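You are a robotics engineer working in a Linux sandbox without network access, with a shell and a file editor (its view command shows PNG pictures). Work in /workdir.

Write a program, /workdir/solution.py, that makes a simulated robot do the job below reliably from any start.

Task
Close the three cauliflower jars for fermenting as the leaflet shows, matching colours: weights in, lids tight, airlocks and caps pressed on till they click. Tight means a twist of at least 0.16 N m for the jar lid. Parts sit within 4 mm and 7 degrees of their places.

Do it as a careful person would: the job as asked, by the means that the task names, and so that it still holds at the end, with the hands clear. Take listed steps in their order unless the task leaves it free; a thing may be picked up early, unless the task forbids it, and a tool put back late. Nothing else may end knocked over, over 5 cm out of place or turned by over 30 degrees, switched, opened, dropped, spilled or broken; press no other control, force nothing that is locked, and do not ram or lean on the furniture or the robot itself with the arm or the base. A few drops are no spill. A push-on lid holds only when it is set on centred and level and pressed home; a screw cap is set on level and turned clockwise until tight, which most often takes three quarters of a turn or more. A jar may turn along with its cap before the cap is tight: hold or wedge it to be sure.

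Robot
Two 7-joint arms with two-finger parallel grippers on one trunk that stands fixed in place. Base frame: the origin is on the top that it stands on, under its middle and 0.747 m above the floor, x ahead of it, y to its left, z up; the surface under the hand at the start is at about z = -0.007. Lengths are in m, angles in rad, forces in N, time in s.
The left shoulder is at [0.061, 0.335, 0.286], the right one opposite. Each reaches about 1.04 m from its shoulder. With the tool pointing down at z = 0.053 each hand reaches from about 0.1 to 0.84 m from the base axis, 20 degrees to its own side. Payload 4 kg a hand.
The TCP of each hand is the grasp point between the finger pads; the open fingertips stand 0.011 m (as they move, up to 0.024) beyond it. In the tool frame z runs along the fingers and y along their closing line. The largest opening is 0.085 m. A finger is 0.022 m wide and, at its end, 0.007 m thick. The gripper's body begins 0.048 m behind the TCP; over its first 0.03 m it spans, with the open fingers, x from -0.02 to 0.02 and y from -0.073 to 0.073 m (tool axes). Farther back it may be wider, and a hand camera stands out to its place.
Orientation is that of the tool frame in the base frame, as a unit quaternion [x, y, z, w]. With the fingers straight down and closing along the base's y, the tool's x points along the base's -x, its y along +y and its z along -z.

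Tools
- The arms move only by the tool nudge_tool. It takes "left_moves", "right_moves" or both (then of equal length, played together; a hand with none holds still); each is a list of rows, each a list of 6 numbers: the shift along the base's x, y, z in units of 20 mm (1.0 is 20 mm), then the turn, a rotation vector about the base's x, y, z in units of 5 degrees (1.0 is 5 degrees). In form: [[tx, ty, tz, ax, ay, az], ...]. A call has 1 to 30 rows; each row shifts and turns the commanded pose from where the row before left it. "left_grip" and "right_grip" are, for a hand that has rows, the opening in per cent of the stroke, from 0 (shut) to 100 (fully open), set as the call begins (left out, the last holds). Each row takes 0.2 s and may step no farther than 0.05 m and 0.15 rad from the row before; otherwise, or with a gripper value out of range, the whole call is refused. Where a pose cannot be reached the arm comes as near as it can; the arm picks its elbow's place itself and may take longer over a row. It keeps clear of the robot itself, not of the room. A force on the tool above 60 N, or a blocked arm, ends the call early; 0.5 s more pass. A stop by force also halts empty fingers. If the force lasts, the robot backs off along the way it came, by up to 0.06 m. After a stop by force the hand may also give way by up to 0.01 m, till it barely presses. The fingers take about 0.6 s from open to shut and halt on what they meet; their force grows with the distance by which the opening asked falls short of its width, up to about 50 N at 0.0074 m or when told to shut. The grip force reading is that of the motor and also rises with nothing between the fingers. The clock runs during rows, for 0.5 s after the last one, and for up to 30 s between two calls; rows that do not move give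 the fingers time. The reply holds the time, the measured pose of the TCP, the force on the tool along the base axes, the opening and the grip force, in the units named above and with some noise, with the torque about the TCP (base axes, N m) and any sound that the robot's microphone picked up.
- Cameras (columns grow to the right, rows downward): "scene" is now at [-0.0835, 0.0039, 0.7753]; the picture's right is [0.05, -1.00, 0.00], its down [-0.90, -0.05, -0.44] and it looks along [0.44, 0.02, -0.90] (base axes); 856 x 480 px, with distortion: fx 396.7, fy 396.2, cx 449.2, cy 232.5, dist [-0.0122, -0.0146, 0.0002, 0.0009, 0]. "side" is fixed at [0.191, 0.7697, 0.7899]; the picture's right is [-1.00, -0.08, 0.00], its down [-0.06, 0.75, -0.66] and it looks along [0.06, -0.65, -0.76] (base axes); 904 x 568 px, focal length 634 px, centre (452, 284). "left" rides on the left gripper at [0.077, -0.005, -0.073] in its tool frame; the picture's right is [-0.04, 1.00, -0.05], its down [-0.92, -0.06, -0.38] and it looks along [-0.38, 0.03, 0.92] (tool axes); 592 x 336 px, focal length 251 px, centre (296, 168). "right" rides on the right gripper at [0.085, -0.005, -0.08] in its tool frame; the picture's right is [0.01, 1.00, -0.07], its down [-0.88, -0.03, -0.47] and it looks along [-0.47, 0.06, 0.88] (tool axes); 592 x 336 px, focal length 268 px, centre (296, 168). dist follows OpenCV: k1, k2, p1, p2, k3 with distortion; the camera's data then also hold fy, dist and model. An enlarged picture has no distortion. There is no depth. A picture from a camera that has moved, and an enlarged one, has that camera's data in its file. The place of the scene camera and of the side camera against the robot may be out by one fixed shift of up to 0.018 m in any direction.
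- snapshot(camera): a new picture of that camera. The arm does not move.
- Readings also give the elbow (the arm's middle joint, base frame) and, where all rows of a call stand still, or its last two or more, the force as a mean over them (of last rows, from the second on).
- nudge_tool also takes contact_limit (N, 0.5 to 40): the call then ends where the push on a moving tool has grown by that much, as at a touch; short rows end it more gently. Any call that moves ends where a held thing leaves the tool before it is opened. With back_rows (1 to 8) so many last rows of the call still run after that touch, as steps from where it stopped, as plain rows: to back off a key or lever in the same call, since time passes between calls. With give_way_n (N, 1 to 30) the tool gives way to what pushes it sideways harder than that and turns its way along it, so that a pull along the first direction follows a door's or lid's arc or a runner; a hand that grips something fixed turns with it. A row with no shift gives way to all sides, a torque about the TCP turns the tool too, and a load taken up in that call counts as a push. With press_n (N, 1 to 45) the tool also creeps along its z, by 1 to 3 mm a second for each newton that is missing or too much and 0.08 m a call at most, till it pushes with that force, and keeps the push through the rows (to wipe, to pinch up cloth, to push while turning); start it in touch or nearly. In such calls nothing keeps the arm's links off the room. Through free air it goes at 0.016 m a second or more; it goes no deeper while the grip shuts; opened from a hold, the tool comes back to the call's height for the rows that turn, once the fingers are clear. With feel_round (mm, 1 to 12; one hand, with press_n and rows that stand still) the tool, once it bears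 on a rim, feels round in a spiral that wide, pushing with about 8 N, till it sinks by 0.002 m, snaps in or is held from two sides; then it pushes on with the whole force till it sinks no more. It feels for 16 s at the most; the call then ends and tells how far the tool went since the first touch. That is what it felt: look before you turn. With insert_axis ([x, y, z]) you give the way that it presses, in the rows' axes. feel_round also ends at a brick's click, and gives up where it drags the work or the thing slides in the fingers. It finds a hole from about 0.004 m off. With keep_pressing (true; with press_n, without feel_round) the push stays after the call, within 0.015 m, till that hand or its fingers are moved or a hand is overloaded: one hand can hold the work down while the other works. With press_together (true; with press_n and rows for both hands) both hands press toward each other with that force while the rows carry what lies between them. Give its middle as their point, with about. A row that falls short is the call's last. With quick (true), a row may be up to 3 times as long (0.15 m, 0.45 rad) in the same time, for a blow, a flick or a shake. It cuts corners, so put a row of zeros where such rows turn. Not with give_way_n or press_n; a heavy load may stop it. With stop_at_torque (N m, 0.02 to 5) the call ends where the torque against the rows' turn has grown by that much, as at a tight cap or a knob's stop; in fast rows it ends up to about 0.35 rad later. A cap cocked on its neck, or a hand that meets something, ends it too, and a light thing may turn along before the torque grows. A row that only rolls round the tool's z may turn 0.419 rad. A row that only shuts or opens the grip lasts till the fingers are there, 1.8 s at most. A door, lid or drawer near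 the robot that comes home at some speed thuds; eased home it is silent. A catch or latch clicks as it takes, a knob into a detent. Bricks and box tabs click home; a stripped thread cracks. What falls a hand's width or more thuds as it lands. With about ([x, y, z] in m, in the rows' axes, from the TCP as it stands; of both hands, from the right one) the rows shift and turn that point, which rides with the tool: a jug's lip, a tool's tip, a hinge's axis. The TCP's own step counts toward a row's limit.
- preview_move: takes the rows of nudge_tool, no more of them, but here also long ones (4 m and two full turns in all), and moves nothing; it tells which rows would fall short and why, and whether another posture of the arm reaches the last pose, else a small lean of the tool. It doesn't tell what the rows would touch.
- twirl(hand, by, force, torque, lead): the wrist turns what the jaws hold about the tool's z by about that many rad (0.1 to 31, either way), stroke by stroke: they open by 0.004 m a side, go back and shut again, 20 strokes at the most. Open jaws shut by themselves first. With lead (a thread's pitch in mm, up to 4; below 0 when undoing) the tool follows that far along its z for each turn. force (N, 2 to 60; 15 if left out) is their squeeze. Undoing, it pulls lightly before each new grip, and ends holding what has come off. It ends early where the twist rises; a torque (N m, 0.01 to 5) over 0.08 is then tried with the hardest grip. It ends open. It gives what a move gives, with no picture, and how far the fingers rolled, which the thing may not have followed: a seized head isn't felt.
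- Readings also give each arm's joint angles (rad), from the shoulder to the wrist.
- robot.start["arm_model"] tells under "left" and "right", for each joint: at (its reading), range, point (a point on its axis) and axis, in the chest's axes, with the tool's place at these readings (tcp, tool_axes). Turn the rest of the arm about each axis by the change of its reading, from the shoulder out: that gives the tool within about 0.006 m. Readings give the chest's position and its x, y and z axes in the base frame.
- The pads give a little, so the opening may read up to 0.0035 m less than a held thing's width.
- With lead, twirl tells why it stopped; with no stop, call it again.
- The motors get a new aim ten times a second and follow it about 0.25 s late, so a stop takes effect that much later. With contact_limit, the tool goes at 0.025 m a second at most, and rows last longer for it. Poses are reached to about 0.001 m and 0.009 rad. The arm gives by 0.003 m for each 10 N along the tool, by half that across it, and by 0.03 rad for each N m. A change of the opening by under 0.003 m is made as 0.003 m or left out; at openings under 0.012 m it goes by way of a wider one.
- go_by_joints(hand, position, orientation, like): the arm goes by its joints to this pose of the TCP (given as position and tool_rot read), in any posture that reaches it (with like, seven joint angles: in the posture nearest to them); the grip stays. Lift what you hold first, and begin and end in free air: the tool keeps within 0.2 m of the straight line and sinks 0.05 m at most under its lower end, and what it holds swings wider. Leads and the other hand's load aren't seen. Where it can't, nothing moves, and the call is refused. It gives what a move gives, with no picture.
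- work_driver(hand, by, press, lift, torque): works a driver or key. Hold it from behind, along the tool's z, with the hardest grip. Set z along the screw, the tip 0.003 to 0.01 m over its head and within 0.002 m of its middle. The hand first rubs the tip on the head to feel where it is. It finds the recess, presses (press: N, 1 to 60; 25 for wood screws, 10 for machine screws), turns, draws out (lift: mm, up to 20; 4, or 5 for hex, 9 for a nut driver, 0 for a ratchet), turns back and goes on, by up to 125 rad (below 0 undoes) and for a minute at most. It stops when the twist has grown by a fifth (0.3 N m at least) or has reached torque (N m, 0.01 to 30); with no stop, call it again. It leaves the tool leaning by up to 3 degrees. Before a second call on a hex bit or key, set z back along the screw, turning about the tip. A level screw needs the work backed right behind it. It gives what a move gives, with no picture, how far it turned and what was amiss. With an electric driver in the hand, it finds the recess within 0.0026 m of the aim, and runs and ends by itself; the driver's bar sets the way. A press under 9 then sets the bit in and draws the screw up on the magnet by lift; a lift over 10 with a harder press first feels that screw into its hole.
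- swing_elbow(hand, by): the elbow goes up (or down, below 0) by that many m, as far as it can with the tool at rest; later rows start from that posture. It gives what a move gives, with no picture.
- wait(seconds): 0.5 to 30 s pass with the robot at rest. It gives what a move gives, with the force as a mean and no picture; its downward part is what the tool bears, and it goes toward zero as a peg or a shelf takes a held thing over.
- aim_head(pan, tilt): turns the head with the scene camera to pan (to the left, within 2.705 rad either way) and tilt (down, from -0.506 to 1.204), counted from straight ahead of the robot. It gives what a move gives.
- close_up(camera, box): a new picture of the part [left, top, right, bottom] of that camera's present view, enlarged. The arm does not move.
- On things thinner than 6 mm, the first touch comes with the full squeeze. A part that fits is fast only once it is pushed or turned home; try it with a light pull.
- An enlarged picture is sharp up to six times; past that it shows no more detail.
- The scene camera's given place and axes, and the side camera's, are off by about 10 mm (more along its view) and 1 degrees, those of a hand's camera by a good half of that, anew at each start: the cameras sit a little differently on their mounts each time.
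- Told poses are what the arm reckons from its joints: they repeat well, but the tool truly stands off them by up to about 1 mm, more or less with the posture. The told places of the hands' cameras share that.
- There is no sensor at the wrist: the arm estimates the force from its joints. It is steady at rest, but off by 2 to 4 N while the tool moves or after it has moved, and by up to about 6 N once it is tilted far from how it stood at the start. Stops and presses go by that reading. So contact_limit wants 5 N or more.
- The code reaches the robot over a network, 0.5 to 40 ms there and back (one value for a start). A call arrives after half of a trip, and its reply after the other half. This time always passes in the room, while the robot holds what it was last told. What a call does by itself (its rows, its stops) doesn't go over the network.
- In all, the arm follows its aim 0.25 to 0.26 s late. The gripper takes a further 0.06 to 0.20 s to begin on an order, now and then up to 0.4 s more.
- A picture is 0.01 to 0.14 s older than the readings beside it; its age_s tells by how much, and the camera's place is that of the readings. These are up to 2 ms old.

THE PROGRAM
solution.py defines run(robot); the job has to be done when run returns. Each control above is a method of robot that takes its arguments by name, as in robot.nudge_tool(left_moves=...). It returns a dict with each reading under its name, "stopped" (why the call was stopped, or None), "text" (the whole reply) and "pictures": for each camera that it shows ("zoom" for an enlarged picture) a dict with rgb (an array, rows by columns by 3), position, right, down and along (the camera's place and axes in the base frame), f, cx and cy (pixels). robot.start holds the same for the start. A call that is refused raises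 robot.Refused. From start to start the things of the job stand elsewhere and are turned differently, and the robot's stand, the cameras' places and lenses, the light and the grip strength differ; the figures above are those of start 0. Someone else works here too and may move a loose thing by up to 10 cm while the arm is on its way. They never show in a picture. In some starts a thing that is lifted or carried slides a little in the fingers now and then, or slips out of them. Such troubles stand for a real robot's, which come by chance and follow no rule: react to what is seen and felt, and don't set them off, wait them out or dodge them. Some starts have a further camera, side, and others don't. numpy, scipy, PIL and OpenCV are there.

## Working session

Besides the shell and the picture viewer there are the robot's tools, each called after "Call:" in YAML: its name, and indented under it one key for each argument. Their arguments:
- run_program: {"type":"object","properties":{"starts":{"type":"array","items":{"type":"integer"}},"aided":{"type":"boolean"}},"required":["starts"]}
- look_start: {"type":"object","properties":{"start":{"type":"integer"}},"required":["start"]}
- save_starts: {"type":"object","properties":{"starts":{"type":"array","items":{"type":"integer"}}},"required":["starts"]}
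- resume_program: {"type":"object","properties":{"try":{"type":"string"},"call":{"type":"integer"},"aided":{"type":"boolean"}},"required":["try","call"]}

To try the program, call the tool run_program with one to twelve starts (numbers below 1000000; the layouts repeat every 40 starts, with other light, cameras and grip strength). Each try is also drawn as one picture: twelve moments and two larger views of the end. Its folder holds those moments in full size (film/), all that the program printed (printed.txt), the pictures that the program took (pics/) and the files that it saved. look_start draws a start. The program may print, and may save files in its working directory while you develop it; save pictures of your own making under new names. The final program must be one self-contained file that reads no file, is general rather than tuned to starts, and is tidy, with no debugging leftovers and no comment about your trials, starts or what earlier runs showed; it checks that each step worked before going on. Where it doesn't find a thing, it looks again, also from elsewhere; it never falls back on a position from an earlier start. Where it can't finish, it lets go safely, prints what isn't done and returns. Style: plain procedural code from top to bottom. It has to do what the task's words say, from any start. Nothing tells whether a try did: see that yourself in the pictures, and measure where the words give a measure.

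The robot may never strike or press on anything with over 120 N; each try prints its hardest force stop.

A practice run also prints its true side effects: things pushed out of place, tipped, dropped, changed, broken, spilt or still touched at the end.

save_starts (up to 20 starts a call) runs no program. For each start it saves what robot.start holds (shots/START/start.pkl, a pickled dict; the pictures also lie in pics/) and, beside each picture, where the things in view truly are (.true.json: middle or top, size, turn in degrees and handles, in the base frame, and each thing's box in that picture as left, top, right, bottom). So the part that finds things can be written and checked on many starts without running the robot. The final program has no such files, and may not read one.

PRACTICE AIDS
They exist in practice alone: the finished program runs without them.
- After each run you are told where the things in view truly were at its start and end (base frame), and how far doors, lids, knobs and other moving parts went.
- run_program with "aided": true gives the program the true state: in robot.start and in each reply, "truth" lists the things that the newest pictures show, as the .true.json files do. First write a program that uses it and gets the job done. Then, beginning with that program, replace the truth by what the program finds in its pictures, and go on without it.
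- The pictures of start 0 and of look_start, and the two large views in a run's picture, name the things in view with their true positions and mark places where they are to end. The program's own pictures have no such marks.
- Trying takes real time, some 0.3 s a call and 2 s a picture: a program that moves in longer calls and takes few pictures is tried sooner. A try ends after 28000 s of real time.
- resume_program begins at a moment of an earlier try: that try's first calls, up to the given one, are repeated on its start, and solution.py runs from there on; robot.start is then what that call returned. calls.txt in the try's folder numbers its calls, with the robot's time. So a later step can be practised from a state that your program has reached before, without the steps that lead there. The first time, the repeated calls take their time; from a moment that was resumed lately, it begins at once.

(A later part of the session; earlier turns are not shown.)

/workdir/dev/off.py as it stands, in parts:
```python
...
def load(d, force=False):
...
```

View /workdir/tmp/a.png

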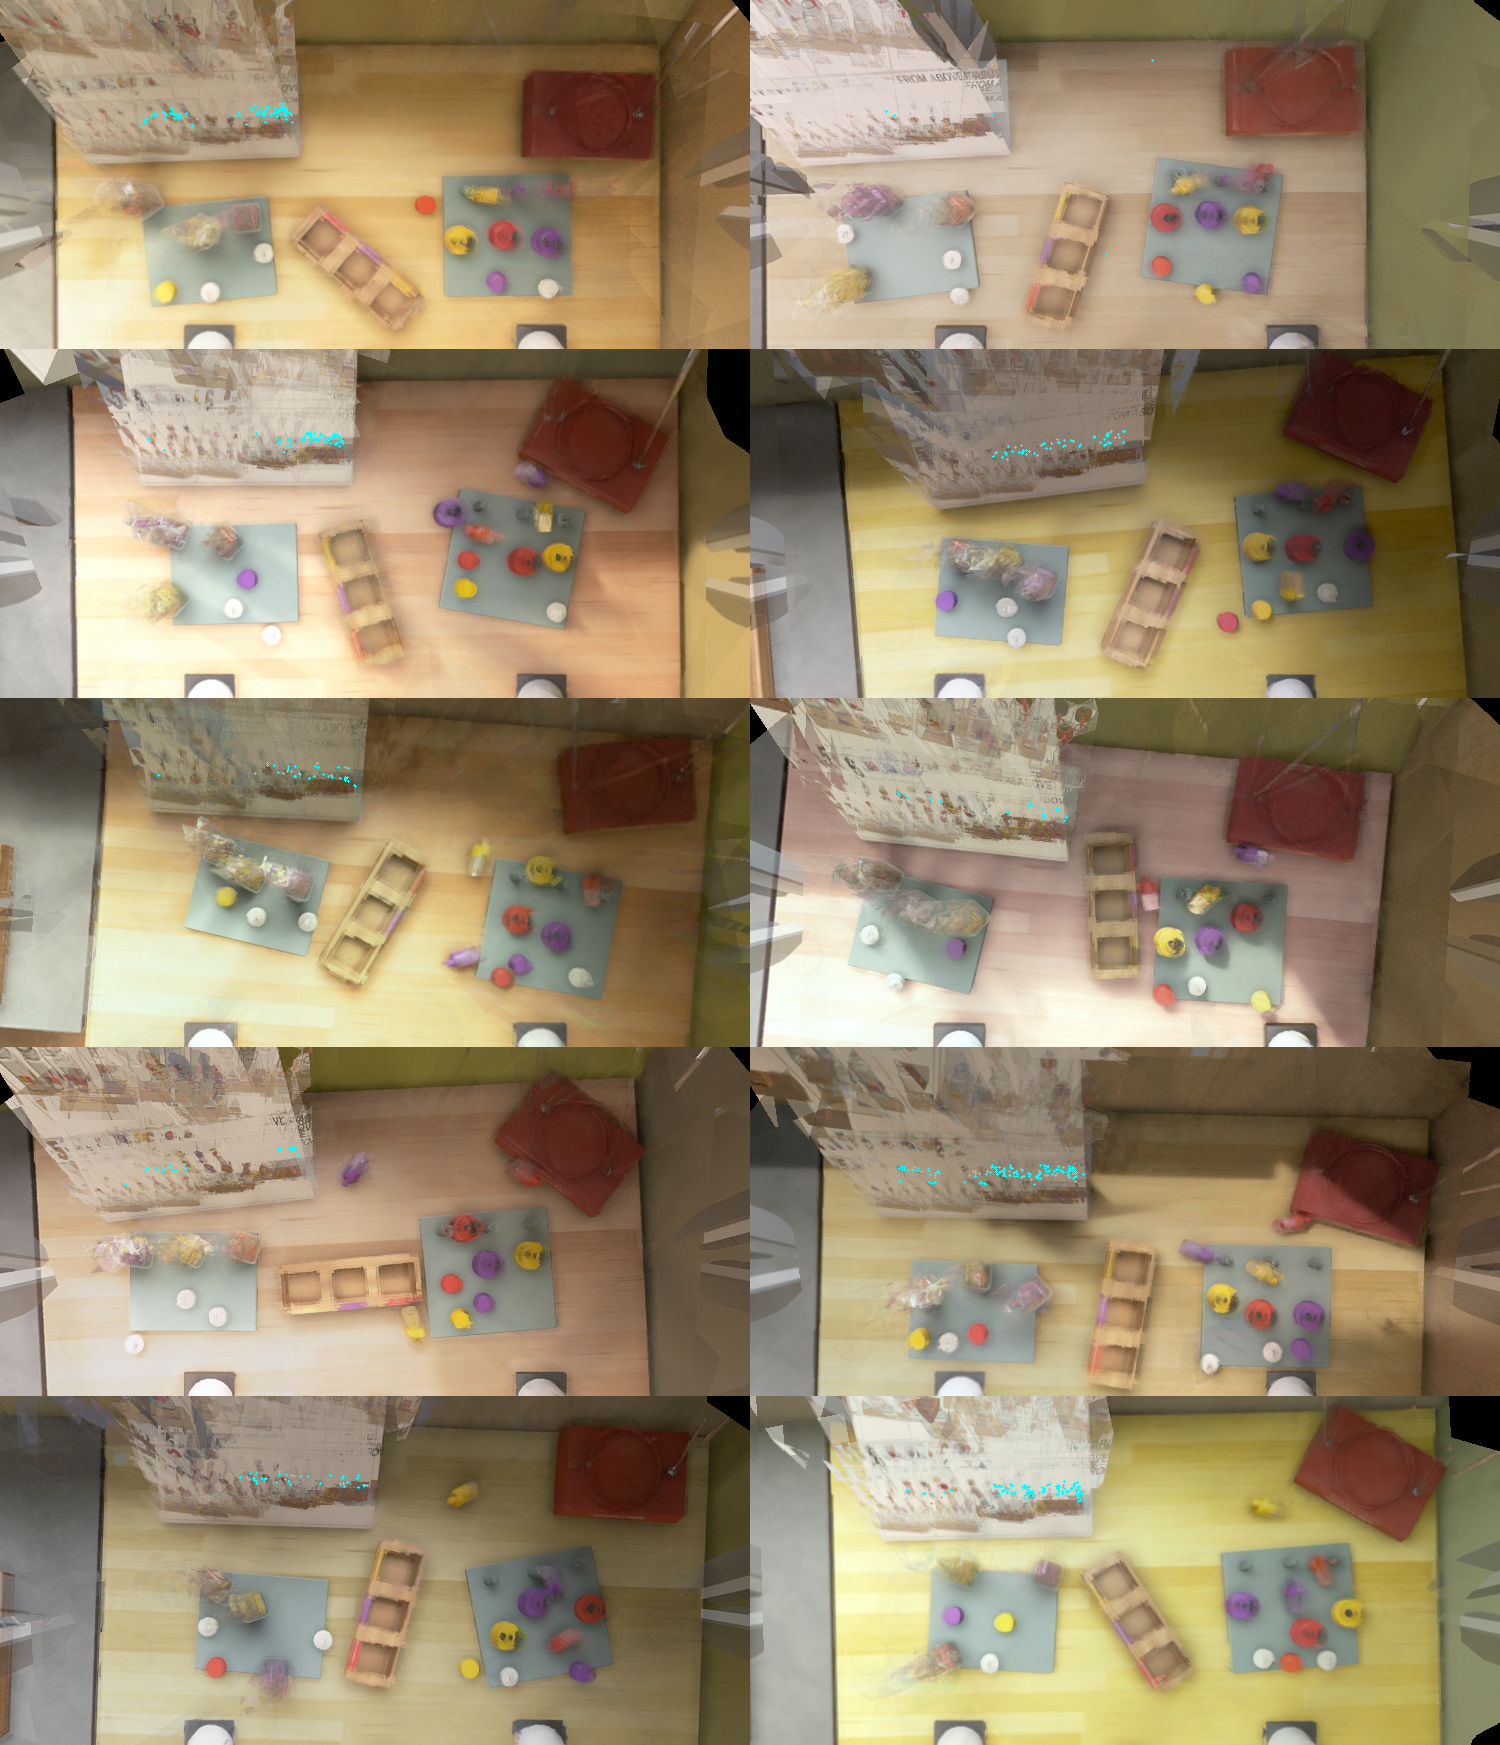

